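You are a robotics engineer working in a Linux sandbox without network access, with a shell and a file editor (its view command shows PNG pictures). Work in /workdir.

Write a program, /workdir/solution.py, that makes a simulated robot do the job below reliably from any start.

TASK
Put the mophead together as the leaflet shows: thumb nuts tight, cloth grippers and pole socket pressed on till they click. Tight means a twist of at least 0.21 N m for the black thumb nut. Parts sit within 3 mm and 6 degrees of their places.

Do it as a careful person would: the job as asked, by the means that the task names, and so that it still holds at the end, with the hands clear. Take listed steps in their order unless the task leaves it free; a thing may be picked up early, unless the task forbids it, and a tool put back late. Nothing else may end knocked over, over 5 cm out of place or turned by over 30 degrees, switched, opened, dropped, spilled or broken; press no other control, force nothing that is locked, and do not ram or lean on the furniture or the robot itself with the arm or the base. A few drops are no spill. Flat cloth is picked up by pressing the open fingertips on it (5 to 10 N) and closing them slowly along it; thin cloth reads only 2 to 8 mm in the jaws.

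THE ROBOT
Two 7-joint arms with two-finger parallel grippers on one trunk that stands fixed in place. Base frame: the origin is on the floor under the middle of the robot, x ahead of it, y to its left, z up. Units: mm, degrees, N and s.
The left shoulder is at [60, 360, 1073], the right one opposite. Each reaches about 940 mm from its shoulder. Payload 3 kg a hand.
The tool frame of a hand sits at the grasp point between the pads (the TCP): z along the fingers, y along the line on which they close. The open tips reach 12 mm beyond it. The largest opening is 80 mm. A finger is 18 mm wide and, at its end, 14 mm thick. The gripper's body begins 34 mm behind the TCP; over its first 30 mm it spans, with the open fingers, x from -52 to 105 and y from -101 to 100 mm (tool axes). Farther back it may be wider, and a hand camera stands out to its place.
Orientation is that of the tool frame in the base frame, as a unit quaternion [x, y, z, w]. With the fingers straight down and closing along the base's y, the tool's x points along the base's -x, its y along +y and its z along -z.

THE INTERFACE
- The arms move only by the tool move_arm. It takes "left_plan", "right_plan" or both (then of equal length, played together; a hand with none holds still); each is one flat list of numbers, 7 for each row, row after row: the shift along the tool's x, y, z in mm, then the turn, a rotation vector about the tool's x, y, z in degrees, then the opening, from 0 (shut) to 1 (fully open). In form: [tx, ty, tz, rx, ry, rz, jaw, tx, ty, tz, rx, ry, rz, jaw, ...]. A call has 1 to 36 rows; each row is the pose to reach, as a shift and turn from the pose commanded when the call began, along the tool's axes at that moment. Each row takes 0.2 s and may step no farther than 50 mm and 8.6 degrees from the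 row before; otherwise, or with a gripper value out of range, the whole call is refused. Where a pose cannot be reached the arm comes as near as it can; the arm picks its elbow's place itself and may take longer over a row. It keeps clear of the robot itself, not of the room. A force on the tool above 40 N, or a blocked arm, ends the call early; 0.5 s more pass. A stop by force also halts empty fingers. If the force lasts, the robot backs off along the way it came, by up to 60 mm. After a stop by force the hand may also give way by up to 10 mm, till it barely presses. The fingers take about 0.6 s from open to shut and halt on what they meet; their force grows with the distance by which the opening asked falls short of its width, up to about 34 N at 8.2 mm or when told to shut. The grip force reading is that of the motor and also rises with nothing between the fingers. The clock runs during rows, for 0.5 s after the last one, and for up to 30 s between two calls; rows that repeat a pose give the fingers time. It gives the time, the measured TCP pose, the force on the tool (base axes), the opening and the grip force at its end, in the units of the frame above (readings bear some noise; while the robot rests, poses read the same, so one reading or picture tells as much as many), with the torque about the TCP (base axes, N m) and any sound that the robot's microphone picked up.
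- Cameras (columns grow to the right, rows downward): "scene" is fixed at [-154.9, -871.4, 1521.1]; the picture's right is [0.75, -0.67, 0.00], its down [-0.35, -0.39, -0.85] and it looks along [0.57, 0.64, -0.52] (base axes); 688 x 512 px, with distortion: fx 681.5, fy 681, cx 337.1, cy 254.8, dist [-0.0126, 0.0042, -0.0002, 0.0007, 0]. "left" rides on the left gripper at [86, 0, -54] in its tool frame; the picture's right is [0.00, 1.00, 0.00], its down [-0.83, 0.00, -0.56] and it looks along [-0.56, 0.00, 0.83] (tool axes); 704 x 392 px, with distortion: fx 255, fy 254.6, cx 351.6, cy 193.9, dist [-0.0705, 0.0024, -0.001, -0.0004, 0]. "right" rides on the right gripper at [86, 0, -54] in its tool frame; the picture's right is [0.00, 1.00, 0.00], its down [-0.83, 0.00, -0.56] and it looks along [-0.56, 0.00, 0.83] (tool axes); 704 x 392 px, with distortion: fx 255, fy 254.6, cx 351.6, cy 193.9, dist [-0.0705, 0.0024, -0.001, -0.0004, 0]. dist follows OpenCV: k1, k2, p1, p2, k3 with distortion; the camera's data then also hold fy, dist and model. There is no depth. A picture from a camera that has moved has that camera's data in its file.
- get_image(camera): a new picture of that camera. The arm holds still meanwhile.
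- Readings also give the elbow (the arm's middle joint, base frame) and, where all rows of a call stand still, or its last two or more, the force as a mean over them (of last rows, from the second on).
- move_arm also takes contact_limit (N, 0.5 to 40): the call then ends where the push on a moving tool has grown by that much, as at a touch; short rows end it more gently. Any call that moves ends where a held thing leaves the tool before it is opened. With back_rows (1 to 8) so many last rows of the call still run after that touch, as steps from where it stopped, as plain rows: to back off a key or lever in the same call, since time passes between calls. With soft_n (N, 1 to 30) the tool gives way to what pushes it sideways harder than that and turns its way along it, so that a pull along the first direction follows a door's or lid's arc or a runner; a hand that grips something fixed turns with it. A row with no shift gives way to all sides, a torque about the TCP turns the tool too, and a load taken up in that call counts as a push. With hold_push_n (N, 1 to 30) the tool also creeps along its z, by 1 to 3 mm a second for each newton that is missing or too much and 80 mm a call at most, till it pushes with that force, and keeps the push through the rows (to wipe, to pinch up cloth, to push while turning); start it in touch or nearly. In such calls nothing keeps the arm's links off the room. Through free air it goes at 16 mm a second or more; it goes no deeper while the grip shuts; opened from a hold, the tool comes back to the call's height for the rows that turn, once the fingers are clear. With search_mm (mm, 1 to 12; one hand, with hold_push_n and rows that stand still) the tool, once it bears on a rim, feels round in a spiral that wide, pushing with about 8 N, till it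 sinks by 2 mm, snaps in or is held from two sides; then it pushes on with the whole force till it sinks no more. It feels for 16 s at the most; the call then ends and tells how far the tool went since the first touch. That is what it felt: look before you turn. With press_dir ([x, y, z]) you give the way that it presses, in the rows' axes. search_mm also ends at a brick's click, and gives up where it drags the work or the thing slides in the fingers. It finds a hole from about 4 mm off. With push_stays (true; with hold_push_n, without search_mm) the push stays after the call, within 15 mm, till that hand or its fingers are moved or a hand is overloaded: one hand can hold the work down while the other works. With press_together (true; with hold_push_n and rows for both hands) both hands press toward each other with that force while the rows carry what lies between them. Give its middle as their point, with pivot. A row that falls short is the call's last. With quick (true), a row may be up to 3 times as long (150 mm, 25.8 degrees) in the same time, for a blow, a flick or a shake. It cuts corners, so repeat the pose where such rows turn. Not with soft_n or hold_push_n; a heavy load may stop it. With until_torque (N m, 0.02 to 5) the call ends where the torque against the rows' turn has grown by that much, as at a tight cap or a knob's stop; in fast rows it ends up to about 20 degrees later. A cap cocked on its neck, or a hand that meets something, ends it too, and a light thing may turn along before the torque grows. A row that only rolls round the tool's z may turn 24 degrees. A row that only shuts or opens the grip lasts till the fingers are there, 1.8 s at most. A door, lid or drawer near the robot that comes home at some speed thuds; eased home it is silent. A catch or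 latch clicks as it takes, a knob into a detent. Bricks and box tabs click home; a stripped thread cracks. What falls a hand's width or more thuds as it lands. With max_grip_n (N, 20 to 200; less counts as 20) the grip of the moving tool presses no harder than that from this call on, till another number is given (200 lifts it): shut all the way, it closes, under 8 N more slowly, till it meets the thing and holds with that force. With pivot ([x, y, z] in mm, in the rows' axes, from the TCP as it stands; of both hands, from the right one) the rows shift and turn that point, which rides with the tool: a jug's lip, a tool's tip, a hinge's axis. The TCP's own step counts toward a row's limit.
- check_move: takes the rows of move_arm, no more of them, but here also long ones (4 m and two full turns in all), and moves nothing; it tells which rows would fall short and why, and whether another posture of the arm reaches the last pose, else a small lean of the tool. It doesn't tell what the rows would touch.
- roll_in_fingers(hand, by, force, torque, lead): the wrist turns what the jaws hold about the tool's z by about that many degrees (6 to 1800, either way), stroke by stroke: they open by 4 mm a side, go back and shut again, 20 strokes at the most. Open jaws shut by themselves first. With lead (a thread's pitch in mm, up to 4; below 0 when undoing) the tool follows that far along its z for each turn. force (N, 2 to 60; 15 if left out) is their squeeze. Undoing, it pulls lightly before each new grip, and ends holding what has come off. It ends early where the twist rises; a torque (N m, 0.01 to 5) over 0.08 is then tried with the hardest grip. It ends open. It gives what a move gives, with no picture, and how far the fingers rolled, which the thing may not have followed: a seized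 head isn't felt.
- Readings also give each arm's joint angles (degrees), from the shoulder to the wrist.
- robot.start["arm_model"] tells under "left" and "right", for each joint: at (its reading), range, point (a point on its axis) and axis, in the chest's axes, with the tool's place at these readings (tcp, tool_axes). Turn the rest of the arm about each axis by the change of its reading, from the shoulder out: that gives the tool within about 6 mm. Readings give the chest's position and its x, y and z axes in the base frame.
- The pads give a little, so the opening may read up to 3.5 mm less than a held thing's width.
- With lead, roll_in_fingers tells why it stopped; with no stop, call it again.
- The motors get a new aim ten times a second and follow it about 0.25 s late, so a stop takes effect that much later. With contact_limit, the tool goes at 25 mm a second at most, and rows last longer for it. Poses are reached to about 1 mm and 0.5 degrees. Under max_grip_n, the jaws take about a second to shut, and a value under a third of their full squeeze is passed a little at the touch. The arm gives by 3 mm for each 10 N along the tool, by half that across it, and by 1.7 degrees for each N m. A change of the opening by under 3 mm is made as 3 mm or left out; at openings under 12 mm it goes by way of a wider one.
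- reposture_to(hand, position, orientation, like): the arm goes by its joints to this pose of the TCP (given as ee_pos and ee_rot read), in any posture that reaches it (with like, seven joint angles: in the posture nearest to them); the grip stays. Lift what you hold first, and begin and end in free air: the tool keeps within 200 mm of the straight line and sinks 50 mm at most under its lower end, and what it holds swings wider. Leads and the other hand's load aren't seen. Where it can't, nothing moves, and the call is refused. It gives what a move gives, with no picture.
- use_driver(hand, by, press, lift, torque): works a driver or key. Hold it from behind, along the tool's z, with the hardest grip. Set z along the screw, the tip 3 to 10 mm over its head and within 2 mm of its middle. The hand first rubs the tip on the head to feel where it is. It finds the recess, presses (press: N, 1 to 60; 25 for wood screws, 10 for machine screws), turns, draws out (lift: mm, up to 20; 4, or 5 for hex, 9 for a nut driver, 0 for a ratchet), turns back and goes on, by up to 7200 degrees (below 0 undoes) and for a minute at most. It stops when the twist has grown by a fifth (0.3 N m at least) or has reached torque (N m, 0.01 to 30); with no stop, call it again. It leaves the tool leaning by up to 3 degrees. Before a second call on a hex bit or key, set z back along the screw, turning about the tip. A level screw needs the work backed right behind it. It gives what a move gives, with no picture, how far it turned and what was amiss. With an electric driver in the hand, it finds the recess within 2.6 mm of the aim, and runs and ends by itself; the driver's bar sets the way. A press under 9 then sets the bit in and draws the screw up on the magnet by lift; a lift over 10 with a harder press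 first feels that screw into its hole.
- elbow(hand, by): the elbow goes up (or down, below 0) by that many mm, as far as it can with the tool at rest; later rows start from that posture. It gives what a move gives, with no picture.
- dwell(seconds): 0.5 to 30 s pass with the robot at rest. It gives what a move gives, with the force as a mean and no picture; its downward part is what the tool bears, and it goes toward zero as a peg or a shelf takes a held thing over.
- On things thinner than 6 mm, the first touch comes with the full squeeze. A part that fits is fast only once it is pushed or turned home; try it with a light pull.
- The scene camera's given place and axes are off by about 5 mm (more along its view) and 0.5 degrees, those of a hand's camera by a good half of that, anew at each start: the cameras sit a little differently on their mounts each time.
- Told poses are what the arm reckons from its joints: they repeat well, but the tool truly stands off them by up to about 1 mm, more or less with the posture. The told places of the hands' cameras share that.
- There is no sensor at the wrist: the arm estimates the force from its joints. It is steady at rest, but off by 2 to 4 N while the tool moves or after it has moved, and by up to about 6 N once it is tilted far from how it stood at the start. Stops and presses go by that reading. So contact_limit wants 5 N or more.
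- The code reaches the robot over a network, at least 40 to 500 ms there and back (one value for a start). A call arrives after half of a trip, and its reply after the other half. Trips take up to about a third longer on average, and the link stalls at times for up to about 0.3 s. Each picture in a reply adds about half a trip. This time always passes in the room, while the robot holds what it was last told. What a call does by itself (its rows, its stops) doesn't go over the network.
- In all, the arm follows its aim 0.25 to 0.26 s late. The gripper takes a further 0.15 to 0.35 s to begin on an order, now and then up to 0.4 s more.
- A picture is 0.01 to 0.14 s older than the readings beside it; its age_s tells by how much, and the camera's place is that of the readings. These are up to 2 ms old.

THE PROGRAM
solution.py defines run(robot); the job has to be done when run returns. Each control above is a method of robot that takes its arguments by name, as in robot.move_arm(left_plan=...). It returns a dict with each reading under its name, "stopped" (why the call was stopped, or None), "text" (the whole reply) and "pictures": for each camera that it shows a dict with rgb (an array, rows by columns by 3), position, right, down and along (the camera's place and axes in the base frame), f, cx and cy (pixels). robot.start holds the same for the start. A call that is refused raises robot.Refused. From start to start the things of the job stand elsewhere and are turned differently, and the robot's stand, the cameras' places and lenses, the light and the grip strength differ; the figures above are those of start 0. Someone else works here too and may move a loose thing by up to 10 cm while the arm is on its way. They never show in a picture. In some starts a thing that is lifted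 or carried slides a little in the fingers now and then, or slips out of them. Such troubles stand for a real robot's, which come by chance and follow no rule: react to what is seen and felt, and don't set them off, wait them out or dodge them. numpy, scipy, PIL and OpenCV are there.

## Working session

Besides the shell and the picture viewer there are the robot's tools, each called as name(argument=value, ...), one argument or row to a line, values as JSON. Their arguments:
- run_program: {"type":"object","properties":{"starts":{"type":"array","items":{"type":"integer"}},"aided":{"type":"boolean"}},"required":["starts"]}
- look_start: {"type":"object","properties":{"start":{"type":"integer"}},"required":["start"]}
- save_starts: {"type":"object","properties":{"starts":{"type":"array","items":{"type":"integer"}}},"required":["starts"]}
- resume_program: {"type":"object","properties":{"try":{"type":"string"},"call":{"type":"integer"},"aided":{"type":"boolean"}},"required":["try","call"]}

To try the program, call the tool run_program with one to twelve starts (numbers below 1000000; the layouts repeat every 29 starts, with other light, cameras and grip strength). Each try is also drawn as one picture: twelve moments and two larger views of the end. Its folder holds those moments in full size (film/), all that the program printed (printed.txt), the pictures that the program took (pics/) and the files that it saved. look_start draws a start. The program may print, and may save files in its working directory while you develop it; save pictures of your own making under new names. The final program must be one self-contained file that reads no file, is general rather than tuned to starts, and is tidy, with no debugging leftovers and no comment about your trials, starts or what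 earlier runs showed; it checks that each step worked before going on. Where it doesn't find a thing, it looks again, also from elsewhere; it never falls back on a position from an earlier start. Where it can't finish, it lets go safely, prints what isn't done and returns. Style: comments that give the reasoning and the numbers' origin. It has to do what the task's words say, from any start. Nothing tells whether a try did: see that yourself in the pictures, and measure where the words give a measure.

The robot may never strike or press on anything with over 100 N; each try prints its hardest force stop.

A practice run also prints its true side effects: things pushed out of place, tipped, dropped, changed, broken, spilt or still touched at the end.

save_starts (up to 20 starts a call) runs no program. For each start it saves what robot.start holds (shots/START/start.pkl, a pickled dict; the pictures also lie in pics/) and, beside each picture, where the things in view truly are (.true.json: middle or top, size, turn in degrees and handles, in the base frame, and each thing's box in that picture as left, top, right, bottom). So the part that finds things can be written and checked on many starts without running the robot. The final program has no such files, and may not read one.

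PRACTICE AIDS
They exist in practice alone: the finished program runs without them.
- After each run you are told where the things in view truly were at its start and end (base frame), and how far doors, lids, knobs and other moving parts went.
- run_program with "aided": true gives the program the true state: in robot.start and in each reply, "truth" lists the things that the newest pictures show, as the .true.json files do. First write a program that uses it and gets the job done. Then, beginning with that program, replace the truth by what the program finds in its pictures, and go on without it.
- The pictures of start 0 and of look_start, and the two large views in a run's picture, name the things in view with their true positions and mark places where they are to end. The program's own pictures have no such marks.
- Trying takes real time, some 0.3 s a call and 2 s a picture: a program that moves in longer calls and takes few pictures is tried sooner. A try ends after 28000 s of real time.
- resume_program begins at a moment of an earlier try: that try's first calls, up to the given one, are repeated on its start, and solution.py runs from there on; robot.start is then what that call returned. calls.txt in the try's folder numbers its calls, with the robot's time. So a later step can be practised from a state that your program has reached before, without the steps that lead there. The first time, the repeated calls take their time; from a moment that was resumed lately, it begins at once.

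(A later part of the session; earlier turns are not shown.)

```bash
cd /workdir && wc -l src/*.py dev/harness.py && cat src/a_geometry.py && cat src/d_motion.py
```

```text
  249 src/a_geometry.py
  194 src/b_vision.py
  212 src/c_find.py
  170 src/d_motion.py
  173 src/e_plan.py
  435 src/f_job.py
  129 dev/harness.py
 1562 total
import collections
import contextlib
import functools
import itertools

import cv2
import numpy as np
from scipy.spatial import ConvexHull
from scipy.spatial.transform import Rotation

BENCH = 740.0  # height of the bench top
UP = np.array([0.0, 0.0, 1.0])
HANDS = ("left", "right")
SIDE = {"left": 1, "right": -1}  # the sign of y on a hand's own side
OTHER = {"left": "right", "right": "left"}


# ---------------------------------------------------------------------------
# Poses: 4 x 4 matrices in mm, angles in degrees
# ---------------------------------------------------------------------------

def spin(vector):
    """The rotation matrix of a rotation vector."""
    return Rotation.from_rotvec(np.array(vector, float), degrees=True).as_matrix()


def spin_of(matrix):
    """The rotation vector of a rotation matrix."""
    return Rotation.from_matrix(matrix).as_rotvec(degrees=True)


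def pose(position=(0, 0, 0), rotation=np.eye(3)):
    matrix = np.eye(4)
    matrix[:3, :3], matrix[:3, 3] = rotation, position
    return matrix


def place(matrix, points):
    """Points given in a pose's own axes, as seen from outside."""
    return np.asarray(points, float) @ matrix[:3, :3].T + matrix[:3, 3]


def shifted(matrix, by):
    return pose(matrix[:3, 3] + by, matrix[:3, :3])


def turned(matrix, yaw):
    """A pose turned about its own z."""
    return matrix @ pose(rotation=spin(UP * yaw))


def heading(vector):
    return np.degrees(np.arctan2(vector[1], vector[0]))


def wrap(angle, period=360.0):
    return (angle + period / 2) % period - period / 2


def angle_between(a, b):
    return np.degrees(np.arctan2(np.linalg.norm(np.cross(a, b)), a @ b))


def gap(a, b):
    """The level distance between two points."""
    return float(np.hypot(a[0] - b[0], a[1] - b[1]))


# ---------------------------------------------------------------------------
# Shapes: each thing is a few convex solids. The same shapes tell what a
# picture ought to show and how near the hand comes to a thing.
# ---------------------------------------------------------------------------

# Colours of faces that look up, as (brightness, blueness): see View. The bench is (1, 0) in full light
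# and darker near things. Blueness does not change in a shadow, so it carries most edges.
BENCH_COLOUR = (0.8, 0.0)
BLUE, DEEP_BLUE, BORE = (0.52, 1.1), (0.2, 0.55), (0.12, 0.45)
WHITE, BLACK, SHADE = (1.1, 0.3), (0.25, 0.1), (0.13, 0.1)
YELLOW, DEEP_YELLOW, BRASS = (0.72, -1.85), (0.3, -0.5), (0.45, -0.9)
UNKNOWN = (np.nan, np.nan)  # hides what lies behind it and gives no edges itself


class Solid:
    """The convex hull of some points, with its faces and edges."""

    def __init__(self, points, colour):
        self.points, self.colour = np.array(points, float), np.array(colour)
        hull = ConvexHull(self.points)
        self.planes, face = np.unique(hull.equations.round(5) + 0.0, axis=0, return_inverse=True)
        face = face.ravel()
        edges = np.array([(*np.delete(corners, k), face[i], face[j])
                          for i, (corners, others) in enumerate(zip(hull.simplices, hull.neighbors))
                          for k, j in enumerate(others) if j > i and face[i] != face[j]])
        self.ends, self.sides = self.points[edges[:, :2]], edges[:, 2:]
        normals = self.planes[self.sides, :3]
        self.sharp = np.sum(normals[:, 0] * normals[:, 1], axis=1) < 0.5  # folds by over 60 degrees
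        self.middle = (self.points.min(axis=0) + self.points.max(axis=0)) / 2
        self.radius = np.linalg.norm(self.points - self.middle, axis=1).max()
        wire = np.concatenate([np.linspace(a, b, int(np.linalg.norm(b - a) / 6) + 2) for a, b in self.ends])
        self.wire = wire[np.unique((wire / 4).round(), axis=0, return_index=True)[1]]  # points along its edges

    def hit(self, eye, rays):
        """The unit rays from eye that meet the solid: their numbers, lengths and the faces' normals."""
        to = self.middle - eye
        near = np.flatnonzero(to @ to - np.maximum(rays @ to, 0) ** 2 < self.radius ** 2)
        slope = rays[near] @ self.planes[:, :3].T + 1e-12
        length = -(self.planes[:, :3] @ eye + self.planes[:, 3]) / slope
        enters = np.where(slope < 0, length, -np.inf)
        first = enters.max(axis=1)
        met = (first > 0) & (first < np.where(slope > 0, length, np.inf).min(axis=1))
        return near[met], first[met], self.planes[enters[met].argmax(axis=1), :3]

    def seen_edges(self, eye, spacing):
        """Points and directions along the outline and the sharp folds that face the eye."""
        facing = (self.planes[:, :3] @ eye + self.planes[:, 3] > 0)[self.sides]
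        ends = self.ends[(facing[:, 0] != facing[:, 1]) | (facing[:, 0] & self.sharp)]
        along = ends[:, 1] - ends[:, 0]
        length = np.linalg.norm(along, axis=1)
        run = np.cumsum(length)
        at = np.arange(spacing / 2, length.sum(), spacing)
        edge = np.searchsorted(run, at)
        way = along[edge] / length[edge, None]
        return ends[edge, 1] - way * (run[edge] - at)[:, None], way

    def distance(self, points):
        """How far points lie outside (a little too short near corners, which errs on the safe side)."""
        return (points @ self.planes[:, :3].T + self.planes[:, 3]).max(axis=-1)


def slab(half_x, half_y, corner, low, high, colour, at=(0, 0), bevel=(0, 0)):
    """An upright block with rounded corners; bevel takes its lower and upper rim off."""
    layers = [(low, bevel[0]), (low + bevel[0], 0), (high - bevel[1], 0), (high, bevel[1])]
    points = []
    for z, inset in dict.fromkeys(layers):
        for angle in np.radians(np.arange(7.5, 360, 15) if corner else np.arange(45, 360, 90)):
            c, s = np.cos(angle), np.sin(angle)
            points.append((at[0] + np.sign(c) * (half_x - corner) + (corner - inset) * c,
                           at[1] + np.sign(s) * (half_y - corner) + (corner - inset) * s, z))
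    return Solid(points, colour)


def drum(radius, low, high, colour, at=(0, 0), bevel=(0, 0)):
    return slab(radius, radius, radius, low, high, colour, at, bevel)


def mouth(radius, z, colour, at=(0, 0), layer=1):
    """A hole or a mark, as a thin coloured disc on a face."""
    return drum(radius, z - 0.03 * layer, z + 0.03 * layer, colour, at)


def box(x, y, z, colour=UNKNOWN):
    return Solid(list(itertools.product(x, y, z)), colour)


# The parts, measured in close pictures. Each has its origin in its middle and z up as it is mounted,
# except the frame, whose origin lies on the bench. x is the long way of frame, plate and the post's pins.
HOLES = [(u, v) for u in (-103, 103) for v in (-26, 26)]
STUDS = [(-48, 0), (48, 0)]
SHAPES = {
    "frame": [slab(133, 48, 10, 0, 6, SHADE), slab(135.4, 50.3, 13, 6, 14.7, BLUE, bevel=(1.5, 0.8)),
              slab(63.8, 21, 0, 14.7, 28.5, BLUE),
              slab(13.55, 13.55, 0, 28, 28.53, DEEP_BLUE), slab(25.6, 5.5, 0, 28, 28.56, DEEP_BLUE),
              *[mouth(10.8, 14.7, SHADE, at) for at in HOLES],
              *[drum(3, 28.5, 48, UNKNOWN, at) for at in STUDS]],
    "cloth gripper": [drum(14.7, -1.7, 7.7, WHITE, bevel=(1.2, 0)), drum(10, -8, -1.7, WHITE)],
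    "post": [slab(12.7, 12.7, 1.4, -28, -15, BLACK, bevel=(0.8, 0.8)), drum(8.8, -15, 28, BLACK, bevel=(0, 2.3)),
             Solid(drum(4.8, -24, 24, BLACK).points[:, ::-1] - (0, 0, 20.5), BLACK)],
    "plate": [slab(64.1, 21, 3.7, -4, 4, WHITE, bevel=(0.7, 0.7)),
              *[mouth(radius, z, (0.4, 0), at) for z in (-4, 4)
                for radius, at in [(9.6, (0, 0)), (3.4, STUDS[0]), (3.4, STUDS[1])]]],
    "rest": [box((-50, 50), (-12, 12), (0, 12))],  # the wooden block that the plate comes on
    "nut": [drum(14.2, -6, 6, BLACK, bevel=(0.8, 1)),
            *[mouth(5.1, z, BRASS) for z in (-6, 6)], *[mouth(2.9, z, SHADE, layer=2) for z in (-6, 6)]],
    "ring": [drum(14.9, -6, 6, YELLOW, bevel=(0.5, 0.5)), *[mouth(9.6, z, DEEP_YELLOW) for z in (-6, 6)]],
    "socket": [drum(14, -35, 35, BLUE, bevel=(0.5, 0.5)), mouth(9.6, -35, BORE), mouth(11, 35, BORE)],
}

# The gripper's body, the bracket behind it and the camera on its stalk, in the tool's axes: the
# maker's outer measures, with the undersides (34, 45 and 49 mm behind the TCP) found by touch.
PALM = [box((-32, 32), (-101, 101), (-100, -34)), box((-52, -30), (-35, 35), (-110, -45))]
CAMERA_BODY = [box((62, 106), (-20, 20), (-90, -48)), box((30, 64), (-12, 12), (-110, -62))]
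WRIST = [box((-55, 55), (-55, 55), (-330, -100))]


@functools.lru_cache(maxsize=64)
def fingers(opening):
    """Two pads with the links that lead outward and back from them."""
    solids = []
    for side in (-1, 1):
        y = side * (opening / 2 + np.array([-0.5, 14.5, 6, 14, 30]))
        solids.append(box((-9.5, 9.5), y[:2], (-10, 12.3)))
        solids.append(Solid([(x, *yz) for x in (-10.5, 10.5) for yz in
                             [(y[2], -8), (y[1], -4), (y[4], -22), (y[4], -36), (y[3], -36)]], UNKNOWN))
    return solids


class Thing:
    """A shape at a pose."""

    def __init__(self, kind, at, solids=None):
        self.kind, self.at = kind, at
        self.solids = SHAPES[kind] if solids is None else solids

    @property
    def middle(self):
        return self.at[:3, 3]

    @property
    def axis(self):
        return self.at[:3, 2]

    @property
    def tilt(self):
        return angle_between(self.axis, UP)

    @property
    def upright(self):
        return self.tilt < 6

    @property
    def leans(self):
        return 6 <= self.tilt <= 174

    @property
    def yaw(self):
        """The way that its axis leans, or else its long way."""
        return heading(self.axis if self.leans and self.kind != "plate" else self.at[:3, 0])

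    @property
    def bottom(self):
        return self.corners()[:, 2].min()

    @property
    def top(self):
        return self.corners()[:, 2].max()

    def corners(self):
        return place(self.at, np.concatenate([solid.points for solid in self.solids]))

    def wire(self):
        return place(self.at, np.concatenate([solid.wire for solid in self.solids]))

    def within(self, outer):
        """The same thing, where its pose was given in the axes of an outer pose."""
        return Thing(self.kind, outer @ self.at, self.solids)

    def distance(self, points):
        own = place(np.linalg.inv(self.at), points)
        return np.min([solid.distance(own) for solid in self.solids], axis=0)


# ---------------------------------------------------------------------------
# Moving. A stance is a hand's place as five numbers: x, y, z, yaw and pitch. At pitch 0 the fingers
# point down and the camera looks along the yaw; a pitch over 0 swings the fingers forward and the camera
# down. The yaw counts on past 180 degrees, so that a move never winds the wrist into its stop.
# ---------------------------------------------------------------------------

class Trouble(Exception):
    """Something did not go as planned; a new look and a new try may mend it."""


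def tool_at(stance):
    return pose(stance[:3], spin(UP * stance[3]) @ spin((0, -stance[4], 0)) @ np.diag([-1, 1, -1]))


def stance_of(tool, near_yaw):
    yaw = near_yaw + wrap(heading(tool[:3, 1]) - 90 - near_yaw)
    ahead, _, up = spin(UP * -yaw) @ tool[:3, 2]
    return np.array([*tool[:3, 3], yaw, np.degrees(np.arctan2(ahead, -up))])


def stance_for(at, grip, near_yaw):
    """The stance that gives a part the pose at, when grip is its pose in the tool's axes."""
    stance = stance_of(at @ np.linalg.inv(grip), near_yaw)
    stance[:3] += at[:3, 3] - place(tool_at(stance), grip[:3, 3])
    return stance


def raised(stance, by):
    return stance + (0, 0, by, 0, 0)


class Arm:
    """One arm, with its camera and what it holds."""

    def __init__(self, robot, name):
        self.robot, self.name, self.side = robot, name, SIDE[name]
        self.shoulder = np.array([60.0, 360 * self.side, 1073])
        self.park = np.array([400, 520 * self.side, 1040, 0, 0], float)
        self.reading = robot.start
        self.camera = Camera(robot.start["pictures"][name], self.tool)
        self.opening = 80.0
        self.load = None  # the part in the jaws, with its pose in the tool's axes
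        self.lost_at = None  # where a part last slipped out of them
        self.clicks = 0  # how many have been heard in its moves
        self.aim = self.tool  # the pose last commanded, from which the rows of the next call count
        self.stance = stance_of(self.aim, self.easy_yaw(self.aim[:3, 3]))

    @property
    def tool(self):
        return pose(self.reading[self.name + "_ee_pos"],
                    Rotation.from_quat(self.reading[self.name + "_ee_rot"]).as_matrix())

    @property
    def width(self):
        return self.reading[self.name + "_width"]

    def easy_yaw(self, position):
        """The yaw at which the last joint stands in the middle of its range."""
        return heading(position[:3] - self.shoulder) - 45 * self.side

    def stance_at(self, position, yaw, pitch=0):
        """The stance with that yaw, wound the way that is easiest on the wrist."""
        easy = self.easy_yaw(position)
        return np.array([*position, easy + wrap(yaw - easy), pitch])

    def strain(self, stance):
        """0 for an easy stance, 1 near the end of a joint's range. The lengths are those of the arm's model."""
        along = tool_at(stance)[:3, 2]
        out = stance[:3] - 207 * along - self.shoulder
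        aside = out - (out @ along) * along
        span = np.linalg.norm(out - 88 * aside / np.linalg.norm(aside))  # from the shoulder to the sixth joint
        outward = 90 - angle_between(along, out * (1, 1, 0))
        return max((span - 470) / 236, (300 - span) / 90,  # the elbow allows 201 to 719 mm
                   outward / 55,  # the sixth joint ends soon after, as the fingers point away from the shoulder
                   abs(stance[3] - self.easy_yaw(stance)) / 150)  # the last one turns 164 degrees either way

    def rows(self, stances):
        steps = [np.linalg.inv(self.aim) @ tool_at(stance) for stance in stances]
        return {self.name + "_plan": [float(number) for step in steps
                                      for number in (*step[:3, 3], *spin_of(step[:3, :3]), self.opening / 80)]}

    def still_rows(self, count):
        return {self.name + "_plan": [0, 0, 0, 0, 0, 0, float(self.opening / 80)] * count}

    def reaches(self, stances):
        """Asks the robot whether the hand can go through these stances, from where it is."""
        path = [self.stance]
        for stance in stances:
            path += list(np.linspace(path[-1], stance, int(np.abs(stance - path[-1])[3:].max() / 60) + 2)[1:])
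        try:
            return "fall short" not in self.robot.check_move(**self.rows(path[1:]))["text"]
        except self.robot.Refused:
            return False

    def take_stock(self):
        """After a stop or a push, the pose commanded is about the one measured."""
        self.aim = self.tool
        self.stance = stance_of(self.aim, self.stance[3])

    def order(self, rows, stance=None, **options):
        """Runs rows that end at a stance, or else stand still. Tells whether the hand was stopped."""
        try:
            self.reading = self.robot.move_arm(**rows, **options)
        except self.robot.Refused as refusal:
            raise Trouble(f"the {self.name} arm refused a move: {refusal}") from refusal
        if stance is not None:
            self.stance, self.aim = stance, tool_at(stance)
        stopped = self.reading["stopped"] or ""
        if stopped or "hold_push_n" in options:
            self.take_stock()
        self.clicks += sum(line.startswith("heard") and ("snap" in line or "click" in line)
                           for line in self.reading["text"].splitlines())
        if self.load and (self.width < 4 or "left the tool" in stopped):
            kind, self.load, self.lost_at = self.load.kind, None, self.tool[:3, 3]
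            raise Trouble(f"the {kind} slipped out of the {self.name} hand")
        return bool(stopped)

    def move(self, to, step=45, turn=7, **options):
        """Moves in a straight line, by rows of step mm and turn degrees. Tells whether the hand was stopped."""
        askew = np.linalg.norm(spin_of(tool_at(self.stance)[:3, :3].T @ self.aim[:3, :3]))
        count = max(np.linalg.norm((to - self.stance)[:3]) / step,
                    np.linalg.norm((to - self.stance)[3:]) / max(turn - askew, 1), 1)
        path = np.linspace(self.stance, to, int(np.ceil(count)) + 1)[1:]
        return any(self.order(self.rows([*part, part[-1]]), part[-1], **options)
                   for part in np.array_split(path, (len(path) - 1) // 24 + 1))  # a call turns under 180 degrees

    def miss(self, stance):
        return stance - stance_of(self.tool, stance[3])

    def go(self, to, **options):
        """A move through free air, which has to arrive."""
        for _ in range(3):
            if self.move(to, **options):
                raise Trouble(f"the {self.name} hand was stopped on its way: {self.reading['stopped']}")
            if np.abs(self.miss(to)).max() < 3:  # poses are reached to about 1 mm
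                return
            self.take_stock()
        raise Trouble(f"the {self.name} hand does not reach {to[:3].round()}")

    def settle(self, to):
        """Takes out the last millimetre that friction in the joints leaves."""
        for _ in range(3):
            if np.abs(self.miss(to)).max() > 0.3:
                self.move(self.stance + self.miss(to), step=10)

    def lower(self, by):
        """Goes straight down and stops at a touch (the force reading is off by up to 4 N in a move)."""
        return self.move(raised(self.stance, -by), step=3, contact_limit=7)

    def push(self, by, force):
        """Pushes straight down, so slowly that a part that snaps in is not run hard into its stop."""
        return self.move(raised(self.stance, -by), step=1, contact_limit=force)

    def bear_down(self, force, rows=3, **options):
        """Keeps a force straight down, whichever way the hand points."""
        self.order(self.still_rows(rows), hold_push_n=force, press_dir=[float(v) for v in -self.aim[2, :3]], **options)

    def grip(self, opening):
        self.opening = min(opening, 80)
        self.order(self.still_rows(1))

    def let_go(self):
        self.load = None
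        self.grip(self.width + 11)  # the pads give by up to 3.5 mm

    def look(self):
        picture = self.robot.get_image(camera=self.name)["pictures"][self.name]
        return View(picture, self.camera, self.width, self.load)
```

```bash
cd /workdir && cat src/e_plan.py
```

```text
# ---------------------------------------------------------------------------
# The bench as the robot knows it, and the stances that it allows
# ---------------------------------------------------------------------------

# For each kind, in mm and degrees: the width that the jaws close on, and how far up its axis they take it;
# how far over its seat it first meets the frame, and how far over it it comes to rest before it is pressed
# or screwed home; the lean from which it still drops upright, about half of that at which it would topple.
Handling = collections.namedtuple("Handling", "width hold entry rest lean")
HANDLING = {"cloth gripper": Handling(29, 7, 7, 1.5, 20), "post": Handling(18, 15, 14, 0, 18),
            "plate": Handling(42, 4.5, 42, 0, 40), "nut": Handling(28, 3, 11, 6, 35),
            "ring": Handling(30, 3, 34, 0, 35), "socket": Handling(28, 22, 21, 11, 12)}

# The leaflet's steps in their order; each seat is a part at its place in the frame's axes.
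SEATS = [*[Thing("cloth gripper", pose((*hole, 16))) for hole in HOLES],
         Thing("post", pose((0, 0, 43))), Thing("plate", pose((0, 0, 33))),
         *[Thing("nut", pose((*stud, 43))) for stud in STUDS],
         Thing("ring", pose((0, 0, 43))), Thing("socket", pose((0, 0, 85)))]

HOVER = 72  # over a grasp: the camera sees the part in front of the fingers and its neighbours around it
BODY = PALM + CAMERA_BODY + WRIST

# A way to take a part. next is the stance at its seat or, for a part that has to be stood up first, the pitch
# at which to let go of it; None where the part is only to be laid elsewhere.
Grasp = collections.namedtuple("Grasp", "merit arm part stance width next")


def best_first(choices):
    return sorted(choices, key=lambda choice: -choice[0])


def tip_depth(pitch):
    """How far the lowest corner of the fingers lies under the TCP."""
    return 12.3 * np.cos(np.radians(pitch)) + 9.5 * abs(np.sin(np.radians(pitch)))


def settled(part):
    """Where a part comes to lie that is let go on the bench: it tips over its lowest point into its nearest rest."""
    corners = part.corners()
    foot, side = corners[corners[:, 2].argmin()], np.cross(UP, part.axis)
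    tilt = min(TILTS[part.kind], key=lambda tilt: abs(tilt - part.tilt))
    turn = spin(side / (np.linalg.norm(side) + 1e-9) * (tilt - part.tilt))
    part = Thing(part.kind, pose(foot + turn @ (part.middle - foot), turn @ part.at[:3, :3]))
    return Thing(part.kind, shifted(part.at, UP * (BENCH - part.bottom)))


def standing_pitch(load, tilt):
    """The pitch at which a hand can set its load on the bench with about that tilt, and by how much it misses it."""
    choices = [(np.inf, 0)]
    for pitch in range(-50, 50, 5):
        tool = tool_at([0, 0, 0, 0, pitch])
        part = load.within(tool)
        if Thing("hand", tool, BODY).bottom > min(part.bottom, -tip_depth(pitch)) + 6:
            choices.append((abs(part.tilt - tilt), pitch))
    return min(choices)[::-1]


class Room:
    """All that a hand has to keep clear of."""

    def __init__(self, things, clutter):
        self.things = things
        self.points = np.concatenate([clutter, *[thing.wire() for thing in things]])

    def clearance(self, stance, opening, load=None):
        """The least distance of the hand and its load from anything, up to 30 mm. Only the tips may near the bench."""
        tool = tool_at(stance)
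        moving = [Thing("hand", tool, BODY + fingers(round(opening)))] + ([load.within(tool)] if load else [])
        corners = np.concatenate([thing.corners() for thing in moving])
        low, high = corners.min(axis=0) - 30, corners.max(axis=0) + 30
        near = self.points[np.all((self.points > low) & (self.points < high), axis=1)]
        corners = corners[corners[:, 2] < 1010]  # nothing stands higher than the leaflet
        return min(Thing("hand", tool, BODY).bottom - BENCH,
                   *[thing.distance(near).min(initial=30) for thing in moving],
                   *[thing.distance(corners).min(initial=30) for thing in self.things])

    def merit(self, arm, stance, opening, load=None):
        """How good a stance is: room for the hand counts most. None if it will not do."""
        strain = arm.strain(stance)
        clearance = self.clearance(stance, opening, load) if strain <= 1 else 0
        return min(clearance, 15) - 6 * strain ** 2 if clearance > 2 else None


class Scene:
    """The frame with what is mounted on it, the loose parts, and everything else."""

    def __init__(self):
        self.frame = self.leaflet = self.outline = None
        self.mounted, self.loose, self.rests = [], [], []
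        self.clutter = np.zeros((0, 3))

    def things(self, without=None):
        return [thing for thing in (self.frame, *self.loose, *self.rests, self.leaflet)
                if thing is not None and thing is not without]

    def room(self, without=None):
        return Room(self.things(without), self.clutter)

    def frame_solids(self, without=None):
        return SHAPES["frame"] + [Solid(place(seat.at, solid.points), solid.colour)
                                  for seat in self.mounted if seat is not without for solid in seat.solids]

    def set_mounted(self, seats):
        self.mounted = seats
        self.frame.solids = self.frame_solids()

    def grasps(self, arms, part):
        """All ways to take a part, the best first.

        The hand leans, or takes a long part off its middle or by its ends, where nothing else leaves it room.
        """
        handling, room = HANDLING[part.kind], self.room(part)
        hold, level = part.middle + handling.hold * part.axis, spin(UP * part.yaw)[:, 0]
        if part.kind == "plate":
            ways = [(hold + offset * level, turn, handling.width, abs(offset) / 8)
                    for offset in (0, 25, -25, 50, -50) for turn in (0, 180)]
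        elif part.leans:
            length = np.ptp(part.corners() @ part.axis)
            ways = [(hold - share * length * level, turn, handling.width, 8 * share)
                    for share in ((0, 0.3, 0.6) if part.kind == "socket" else [0]) for turn in (0, 180)]
            ways += [(part.middle, turn, length, 4) for turn in (90, -90) if abs(part.tilt - 90) < 8]
        else:
            ways = [(hold, turn, handling.width, 0) for turn in range(0, 360, 15)]
        pitches = (0, 15, -15, -30) + (() if part.upright else (-40, -45, -50))
        grasps = []
        for arm, (point, turn, width, flaw), pitch in itertools.product(arms, ways, pitches):
            stance = arm.stance_at(point, part.yaw + turn, pitch)
            stance[:2] -= 5 * tool_at(stance)[:2, 2]
            # The tips end 7 mm under that point, where they stay off the frame at the seat; or well under the
            # middle of something round. They always stay 1.5 mm over what the part lies on.
            stance[2] = max(point[2] - (10 if part.leans else 7.3), part.bottom + 1.5) + tip_depth(pitch)
            merit = room.merit(arm, stance, min(width + 12, 80))
            if merit is not None:
                grasps.append(Grasp(merit - flaw - abs(pitch) / 2.5, arm, part, stance, width, None))
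        return best_first(grasps)

    def seatings(self, arm, seat, grip, room):
        """The stances at which an arm can bring a part that it holds so into a seat, each with its merit."""
        goal = self.frame.at @ seat.at
        turns = (0, 180) if seat.kind in ("post", "plate") else range(0, 360, 15)
        stances = [stance_for(turned(goal, turn), grip, arm.easy_yaw(goal[:3, 3])) for turn in turns]
        rated = [(room.merit(arm, raised(stance, 6), HANDLING[seat.kind].width + 8), stance) for stance in stances]
        return best_first(item for item in rated if item[0] is not None)

    def useful_grasps(self, arms, part, seat):
        """The best few ways to take a part that bring it into a seat, or a quarter turn nearer to standing up."""
        def extended(grasp):
            load = part.within(np.linalg.inv(tool_at(grasp.stance)))
            if part.upright:
                for merit, stance in self.seatings(grasp.arm, seat, load.at, room)[:1]:
                    yield grasp._replace(merit=grasp.merit + merit - gap(grasp.stance, stance) / 40, next=stance)
            else:
                pitch, miss = standing_pitch(load, 90 if part.tilt > 135 else 0)
                if miss <= HANDLING[part.kind].lean:
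                    yield grasp._replace(merit=grasp.merit - miss / 2, next=pitch)

        room = self.room(part)
        return best_first(better for arm in arms for better in itertools.islice(
            itertools.chain.from_iterable(map(extended, self.grasps([arm], part))), 5))

    def free_stances(self, arm, pitch):
        """Stances at which an arm can set its load down on the bare bench, the nearest first."""
        room = self.room()
        spots = level_grid(WORKSPACE, 30, BENCH).reshape(-1, 3)
        for spot in sorted(spots[inset(self.outline, spots) > 70], key=lambda spot: gap(spot, arm.stance)):
            if np.linalg.norm(room.points[:, :2] - spot[:2], axis=1).min() < 50 or self.leaflet.distance(spot) < 80:
                continue
            stances = [np.array([*spot, arm.easy_yaw(spot) + turn, pitch]) for turn in range(-120, 121, 30)]
            for stance in sorted(stances, key=arm.strain):
                stance[2] += max(BENCH - arm.load.within(tool_at(stance)).bottom, tip_depth(pitch))
                if arm.strain(stance) < 0.8 and room.clearance(raised(stance, 6), arm.width + 12, arm.load) > 11:
                    yield stance
```

```bash
cd /workdir && cat src/f_job.py
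```

```text
# ---------------------------------------------------------------------------
# The job
# ---------------------------------------------------------------------------

# The stances from which the cameras see all of the bench, about 330 mm under them.
SURVEY = [("left", (440, 220, 967, 0, -34)), ("right", (440, -180, 967, 0, -34)), ("left", (620, 430, 978, 0, -22)),
          ("left", (640, 380, 980, -150, 0)), ("left", (655, 200, 992, 0, -18)), ("right", (655, -180, 992, 0, -18))]
NUT_RUN = 2160  # degrees: a nut that is set on its stud stands 6 mm over the plate, and the thread's pitch is 1 mm


class Job:
    def __init__(self, robot):
        self.arms = [Arm(robot, name) for name in HANDS]
        self.arm = self.arms[0]  # the one at work; the other is parked
        self.scene = Scene()
        self.calibrated = []
        self.clicked = []  # the seats whose parts were heard to click home

    # ----- getting about -----

    def travel(self, arm, to):
        """Goes from free air to free air by the lowest way that keeps 15 mm off everything."""
        if self.scene.leaflet is None:  # the first looks are taken from over all that stands on the bench
            return arm.go(to)
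        room = self.scene.room()

        def clearance(stance):
            return room.clearance(stance, max(arm.opening, arm.width), arm.load)

        start = arm.stance
        enough = min(15, clearance(start) - 1, clearance(to) - 1)
        count = int(max(gap(start, to), 2 * np.abs(to - start)[3:].max()) / 20) + 2
        for height in np.arange(min(start[2], to[2], 1080), 1100, 20):
            first, second = (raised(stance, max(height - stance[2], 0)) for stance in (start, to))
            if all(clearance(stance) >= enough for stance in np.linspace(first, second, count)):
                break
        for stance in (first, second, to):
            if np.abs(stance - arm.stance).max() > 0.01:
                arm.go(stance)

    def other(self, arm):
        return self.arms[arm is self.arms[0]]

    def work_with(self, arm):
        self.arm = arm
        self.travel(self.other(arm), self.other(arm).park)

    def withdraw(self, arm):
        """Straight up, out of the work."""
        arm.go(raised(arm.stance, max(50, 830 - arm.stance[2])))

    def stances_over(self, point, yaws=range(0, 360, 30), pitch=0):
        """Arms and stances that put the TCP at a point, the best first; staying as the hands are counts too."""
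        room, choices = self.scene.room(), []
        for arm, yaw in itertools.product(self.arms, yaws):
            stance = arm.stance_at(point, yaw, pitch)
            merit = room.merit(arm, stance, 30)
            if merit is not None:
                choices.append((merit - (abs(stance[3] - arm.stance[3]) / 50 if arm is self.arm else 4), arm, stance))
        return [choice[1:] for choice in best_first(choices)]

    # ----- looking -----

    def survey(self):
        """Looks all over the bench and learns anew where everything is."""
        scene, views = self.scene, []
        for name, stance in SURVEY:
            arm = self.arms[HANDS.index(name)]
            self.travel(arm, np.array(stance, float))
            views.append(arm.look())
        self.find_frame(views)
        scene.leaflet, _ = find_leaflet(views, scene.frame, [scene.frame])
        for arm in self.arms:
            if arm not in self.calibrated:
                views += self.calibrate(arm)
        scene.leaflet, _ = find_leaflet(views, scene.frame, [scene.frame])
        self.find_parts(views[:len(SURVEY)])
        scene.clutter, scene.outline = find_clutter(views, scene.things(scene.leaflet), scene.leaflet)

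    def find_frame(self, views):
        scene = self.scene
        solids = scene.frame_solids()
        score, frame = max((hit for view in views for hit in find(view, "frame", [], solids=solids)),
                           key=lambda hit: hit[0], default=(0, None))
        if score < 0.45:
            raise Trouble("the frame is not to be seen")
        # The frame is alike from both ends; keep its ends named as they were.
        frame.at = turned(frame.at, 180 * (abs(wrap(frame.yaw - (scene.frame.yaw if scene.frame else 90))) > 90))
        scene.frame = frame

    def calibrate(self, arm):
        """Four looks at the frame, from two heights and three sides, tell how the camera sits on the hand."""
        frame = self.scene.frame
        self.work_with(arm)
        views = []
        for ahead, height, yaw, pitch in ((0, 885, 0, -20), (10, 865, 45, 0), (10, 865, -45, 0), (20, 845, 0, 0)):
            self.travel(arm, np.array([frame.middle[0] + ahead, frame.middle[1], height, yaw, pitch]))
            views.append(arm.look())
        share, _ = fit(views, frame, [], level_play(frame, 10, 5), search=20, calibrate=True)
        if share < 0.75:
            arm.camera.error = np.eye(4)
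            raise Trouble(f"the {arm.name} camera's looks at the frame do not agree")
        self.calibrated.append(arm)
        return views

    def missing(self, kind):
        """How many parts of a kind are neither mounted, held nor known to lie somewhere."""
        known = self.scene.mounted + self.scene.loose + [arm.load for arm in self.arms if arm.load]
        return sum(seat.kind == kind for seat in SEATS) - sum(thing.kind == kind for thing in known)

    def find_parts(self, views):
        """Finds the loose parts; the large ones first, as they may hide small ones."""
        scene = self.scene
        scene.loose, scene.rests = [], []
        for kind in ("post", "plate", "socket", "cloth gripper", "ring", "nut"):
            others = scene.things()
            for score, part in best_first(hit for view in views if self.missing(kind) for hit in find(view, kind, others)):
                if self.missing(kind) and score > 0.7 and all(thing.distance(part.middle) > 5 for thing in scene.loose):
                    fit(views, part, others, level_play(part, 4, 4))
                    scene.loose.append(part)
                    if kind == "plate" and part.middle[2] > BENCH + 10:
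                        scene.rests = [Thing("rest", shifted(part.at, -16 * UP))]

    def locate(self, arm, part):
        """Looks at a loose part from near by, where it ought to lie within 10 mm."""
        view = arm.look()
        search = 10 * view.lens[0, 0] / np.linalg.norm(part.middle - view.eye)
        share, count = fit([view], part, self.scene.things(part), level_play(part, 10, 10), search=search)
        if share < 0.55 or count < 25:
            raise Trouble(f"the {part.kind} is not where it was seen")
        return view

    def read_socket(self, socket):
        """Looks into one end of the socket and makes its axis point to the ribbed end, where the bore is wide."""
        for back in (0, 30, 60):
            choices = []
            for way in (socket.axis, -socket.axis):
                if way[2] > -0.5:  # the camera looks in at about 45 degrees
                    point = socket.middle + way * (35 + back) + UP * (35 + back)
                    choices += self.stances_over(point, [heading(-way)] if socket.leans else range(0, 360, 30))
            for arm, stance in choices[:1]:
                self.work_with(arm)
                arm.opening = 50
                self.travel(arm, stance)
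                view = self.locate(arm, socket)
                ribs_near = bore_radius(view, socket) > 10.3  # the two ends read 9.2 and 11.3 mm
                if ribs_near != (socket.axis @ (view.eye - socket.middle) > 0):
                    socket.at = socket.at @ pose(rotation=spin((180, 0, 0)))
                return

    def follow_frame(self, arm, view):
        frame = self.scene.frame
        seen = Thing("frame", frame.at, frame.solids)
        others = self.scene.things(frame) + ([arm.load.within(view.tool)] if arm.load else [])
        share, count = fit([view], seen, others, level_play(frame, 5, 2), search=15)
        if share < 0.55 or count < 60:
            raise Trouble("the frame is not where it was seen")
        frame.at = seen.at

    def follow_load(self, arm, view, taken):
        """Finds the held part between the jaws, whose closing shifts it by up to 3 mm from where it was taken."""
        part = arm.load.within(view.tool)
        share, _ = fit([view], part, self.scene.things(), level_play(part, 2, 3), search=10)
        seen = part.within(np.linalg.inv(view.tool))
        if share < 0.4 or np.linalg.norm(seen.middle - taken.middle) > 4.5:
            raise Trouble(f"the {part.kind} has slid in the jaws")
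        arm.load = seen

    def inspect(self, seat, rest=0):
        """Looks, from up to three sides, whether a part sits in its seat or at most so much over it."""
        scene = self.scene
        for arm, stance in self.stances_over(place(scene.frame.at, seat.middle) + UP * (seat.top - seat.middle[2] + 55))[:9:3]:
            self.work_with(arm)
            self.travel(arm, stance)
            view = arm.look()
            self.follow_frame(arm, view)
            part = Thing(seat.kind, shifted(scene.frame.at @ seat.at, UP * rest))
            others = [Thing("frame", scene.frame.at, scene.frame_solids(seat)), *scene.things(scene.frame)]
            share, count = fit([view], part, others, [0.3, 0.3, 3 + rest, 2, 2, 0], search=6 + 1.5 * rest)
            if share > 0.55 and count > 25 and -2 < part.middle[2] - BENCH - seat.middle[2] < rest + 2:
                return True
        return False

    # ----- handling -----

    def reachable(self, grasps):
        """The best of these grasps that the arm itself says it can go through."""
        for grasp in best_first(grasps)[:10]:
            way = [raised(grasp.stance, HOVER), grasp.stance]
            if grasp.part.upright and grasp.next is not None:
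                way += [way[0], raised(grasp.next, HOVER), grasp.next]
            self.work_with(grasp.arm)
            if grasp.arm.reaches(way):
                return grasp
        return None

    def take(self, grasp):
        """Brings the open jaws round a part, looking at it on the way down, and lifts it."""
        arm, part = grasp.arm, grasp.part
        grip = np.linalg.inv(tool_at(grasp.stance)) @ part.at
        arm.opening = min(grasp.width + 12, 80)
        self.travel(arm, raised(grasp.stance, HOVER))
        self.locate(arm, part)
        stance = stance_for(part.at, grip, grasp.stance[3])
        arm.go(raised(stance, 30))
        if arm.move(raised(stance, 1), step=5, contact_limit=8):
            raise Trouble(f"the hand met something on its way down to the {part.kind}")
        arm.settle(stance)
        arm.grip(0)
        if not -4.5 < arm.width - grasp.width < 2.5:  # the pads give by up to 3.5 mm
            raise Trouble(f"the jaws closed to {arm.width} mm where the {part.kind} was")
        self.scene.loose.remove(part)
        arm.load = part.within(np.linalg.inv(arm.tool))
        arm.load.at[1, 3] = grip[1, 3]  # the jaws have centred it
        arm.go(raised(arm.stance, HOVER - 10))

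    def set_down(self, arm, pitch, seat=None):
        """Puts the held part on the nearest free spot; with a seat, on one from which it can get on towards that."""
        scene = self.scene
        self.work_with(arm)
        for stance in itertools.islice(scene.free_stances(arm, pitch), 150):
            part = settled(arm.load.within(tool_at(stance)))
            if seat and not any(scene.room().clearance(grasp.stance, grasp.width + 12) > 7
                                for grasp in scene.useful_grasps(self.arms, part, seat)):
                continue
            if arm.reaches([raised(stance, 50), stance]):
                self.travel(arm, raised(stance, 50))
                arm.go(raised(stance, 20))
                arm.lower(24)
                scene.loose.append(settled(arm.load.within(arm.tool)))
                arm.let_go()
                return self.withdraw(arm)
        raise Trouble(f"there is no free spot for the {arm.load.kind}")

    def fetch(self, seat):
        """Picks up a part for a seat, after standing it up or laying it where there is room, if need be."""
        scene = self.scene
        for _ in range(6):
            parts = [part for part in scene.loose if part.kind == seat.kind]
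            if not parts:
                raise Trouble(f"no loose {seat.kind} is to be seen")
            if seat.kind == "socket":
                self.read_socket(parts[0])
            parts = [part for part in parts if part.upright] or parts
            grasp = (self.reachable(grasp for part in parts for grasp in scene.useful_grasps(self.arms, part, seat))
                     or self.reachable(grasp for part in parts for grasp in scene.grasps(self.arms, part)))
            if grasp is None:
                raise Trouble(f"no hand can get at the {seat.kind}")
            self.take(grasp)
            if grasp.next is not None and grasp.part.upright:
                return grasp.arm
            self.set_down(grasp.arm, grasp.stance[4] if grasp.next is None else grasp.next, seat)
        raise Trouble(f"the {seat.kind} could not be taken as it has to be")

    def put(self, arm, seat):
        """Brings the held part into its seat, by eye and then by feel, and lets go."""
        scene, handling, taken = self.scene, HANDLING[seat.kind], arm.load
        for _, stance in scene.seatings(arm, seat, taken.at, scene.room()):
            if arm.reaches([raised(stance, HOVER), stance]):
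                break
        else:
            raise Trouble(f"the {arm.name} hand cannot bring the {seat.kind} to its place")
        goal = np.linalg.inv(scene.frame.at) @ tool_at(stance) @ taken.at
        self.travel(arm, raised(stance, handling.entry + 30))

        def over_seat(height):
            return raised(stance_for(scene.frame.at @ goal, arm.load.at, arm.stance[3]), height)

        def height():
            return arm.load.within(arm.tool).middle[2] - BENCH - seat.middle[2]

        clicks = arm.clicks
        for _ in range(2):
            for look in range(4):
                view = arm.look()
                self.follow_frame(arm, view)
                self.follow_load(arm, view, taken)
                if not look:
                    arm.go(over_seat(height()))
                    arm.go(over_seat(handling.entry + 4))
                elif np.abs(arm.miss(over_seat(handling.entry + 4))).max() < 0.5:
                    break
                arm.settle(over_seat(handling.entry + 4))
            arm.lower(handling.entry + 6)
            if height() > handling.rest + 2.5:  # it stands on the rim
                arm.bear_down(8, search_mm=3)
            if arm.clicks > clicks or height() < handling.rest + 2.5:
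                arm.let_go()
                scene.set_mounted([*scene.mounted, seat])
                self.withdraw(arm)
                self.clicked += [seat] * (arm.clicks > clicks)
                return
            arm.go(raised(arm.stance, handling.entry + 25 - height()))
        raise Trouble(f"the {seat.kind} does not go into its place")

    def touch_down(self, arm, stance):
        """Shuts the fingers and sets them on something that is part of the frame, at about that stance."""
        frame = self.scene.frame
        on_frame = np.linalg.inv(frame.at) @ tool_at(stance)
        self.work_with(arm)
        arm.opening = 0
        self.travel(arm, raised(stance, 45))
        self.follow_frame(arm, arm.look())
        stance = raised(stance_of(frame.at @ on_frame, stance[3]), 10)
        arm.go(stance)
        arm.settle(stance)
        if not arm.lower(16):
            raise Trouble("the fingers found nothing to press on")

    def press_home(self, seat):
        """Presses a part down with the shut fingers till it clicks. In the jaws it could not right itself."""
        rest = HANDLING[seat.kind].rest
        top = place(self.scene.frame.at, (*seat.middle[:2], seat.top + rest))
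        for arm, stance in self.stances_over(top + UP * tip_depth(0))[:2]:
            clicks = arm.clicks
            self.touch_down(arm, stance)
            arm.push(rest + 12, 31)  # push fits take up to 25 N; the arm gives by 3 mm for each 10 N
            self.withdraw(arm)
            if arm.clicks > clicks:
                return self.clicked.append(seat)
        raise Trouble(f"the {seat.kind} does not click")

    def hold_frame(self, helper, end):
        """Holds the light frame down by one end, leaning away from its middle as far as there is room."""
        frame = self.scene.frame
        point, room = place(frame.at, (124 * end, 0, 14.7)), self.scene.room(frame)
        stances = [helper.stance_at(point + UP * tip_depth(pitch), heading(frame.middle - point), pitch)
                   for pitch in (16, 12, 8, 4, 0)]
        self.touch_down(helper, max(stances, key=lambda stance: min(room.clearance(stance, 0), 8)))
        helper.bear_down(15, rows=6, push_stays=True)

    def tighten(self, seat):
        """One hand turns the nut stroke by stroke, while the other holds the frame by its far end."""
        frame = self.scene.frame
        inward = heading(frame.at[:3, :3] @ -seat.middle)
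        arm = self.arms[HANDS.index("right" if inward > 0 else "left")]
        helper = self.other(arm)
        self.hold_frame(helper, -np.sign(seat.middle[0]))

        def stance(turn, height=0):  # the tips stay 2.5 mm over the plate
            return np.array([*place(frame.at, seat.middle + UP * (9 + height)), inward + turn, 0])

        self.arm, arm.opening = arm, 38.5
        self.travel(arm, stance(0, 50))
        self.follow_frame(arm, arm.look())
        arm.go(stance(0, 22))
        if arm.move(stance(0), step=5, contact_limit=8):
            raise Trouble("the hand met something on its way down to the nut")
        swing = next((swing for swing in (60, 50, 40, 30) if arm.reaches([stance(swing + 3), stance(-swing - 3)])), 20)

        def stroke(**options):
            """Turns the nut clockwise once; gives how far the hand got."""
            arm.go(stance(swing), turn=8)
            arm.settle(stance(swing))
            arm.grip(0)
            if abs(arm.width - 27) > 3:
                raise Trouble(f"the jaws closed to {arm.width} mm on the nut")
            arm.move(arm.stance - (0, 0, 0, 2 * swing, 0), **options)
            swept = inward + swing - arm.stance[3]
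            arm.let_go()
            return swept

        # The twist reading is too noisy to end the run down; on a seated nut the pads slip at 0.4 to 0.6 N m,
        # which does no harm. Then the nut has to stand 0.3 N m, well over the 0.21 asked, twice in a row.
        for _ in range(int(np.ceil(NUT_RUN / (2 * swing))) + 1):
            stroke(turn=8)
        held = 0
        for _ in range(10):
            held = held + 1 if stroke(turn=3, until_torque=0.3) < 25 else 0
            if held == 2:
                break
        arm.go(stance(0))
        self.withdraw(arm)
        self.withdraw(helper)
        if held < 2:
            raise Trouble("the nut does not get tight")

    # ----- the leaflet's steps -----

    def mount(self, seat):
        """Does one step, or what is left of it."""
        scene, rest = self.scene, HANDLING[seat.kind].rest
        for arm in self.arms:
            if arm.load:  # after a trouble, it is better taken anew
                self.set_down(arm, standing_pitch(arm.load, 0)[0] if False else arm.stance[4])
        if seat not in scene.mounted:
            self.put(self.fetch(seat), seat)
        if not self.inspect(seat, rest):
            scene.set_mounted([other for other in scene.mounted if other is not seat])
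            raise Trouble(f"the {seat.kind} does not sit in its place")
        if seat.kind == "nut":
            self.tighten(seat)
        elif rest and seat not in self.clicked:
            self.press_home(seat)
        if rest and not self.inspect(seat):
            raise Trouble(f"the {seat.kind} has not gone all the way down")

    def clear_hands(self):
        """Takes both hands out of the work; where one is in the other's way, a second round frees it."""
        for arm in self.arms:
            if not arm.load and arm.opening == 0 and arm.width > 4:
                arm.let_go()
        for arm in self.arms:
            if arm.stance[2] < 900:
                with contextlib.suppress(Trouble):
                    self.withdraw(arm)
        for arm in self.arms * 2:
            with contextlib.suppress(Trouble):
                self.travel(arm, arm.park)

    def run(self):
        lost = True
        for number, seat in enumerate(SEATS):
            for _ in range(6):
                try:
                    if lost:
                        self.survey()
                    lost = False
                    self.mount(seat)
                    break
                except Trouble as trouble:
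                    print(f"Looking again: {trouble}.")
                    lost = True
                    self.clear_hands()
            else:
                print("Not done: " + ", ".join(left.kind for left in SEATS[number:]))
                return
        self.clear_hands()
        print("The mophead is put together.")


def run(robot):
    Job(robot).run()
```

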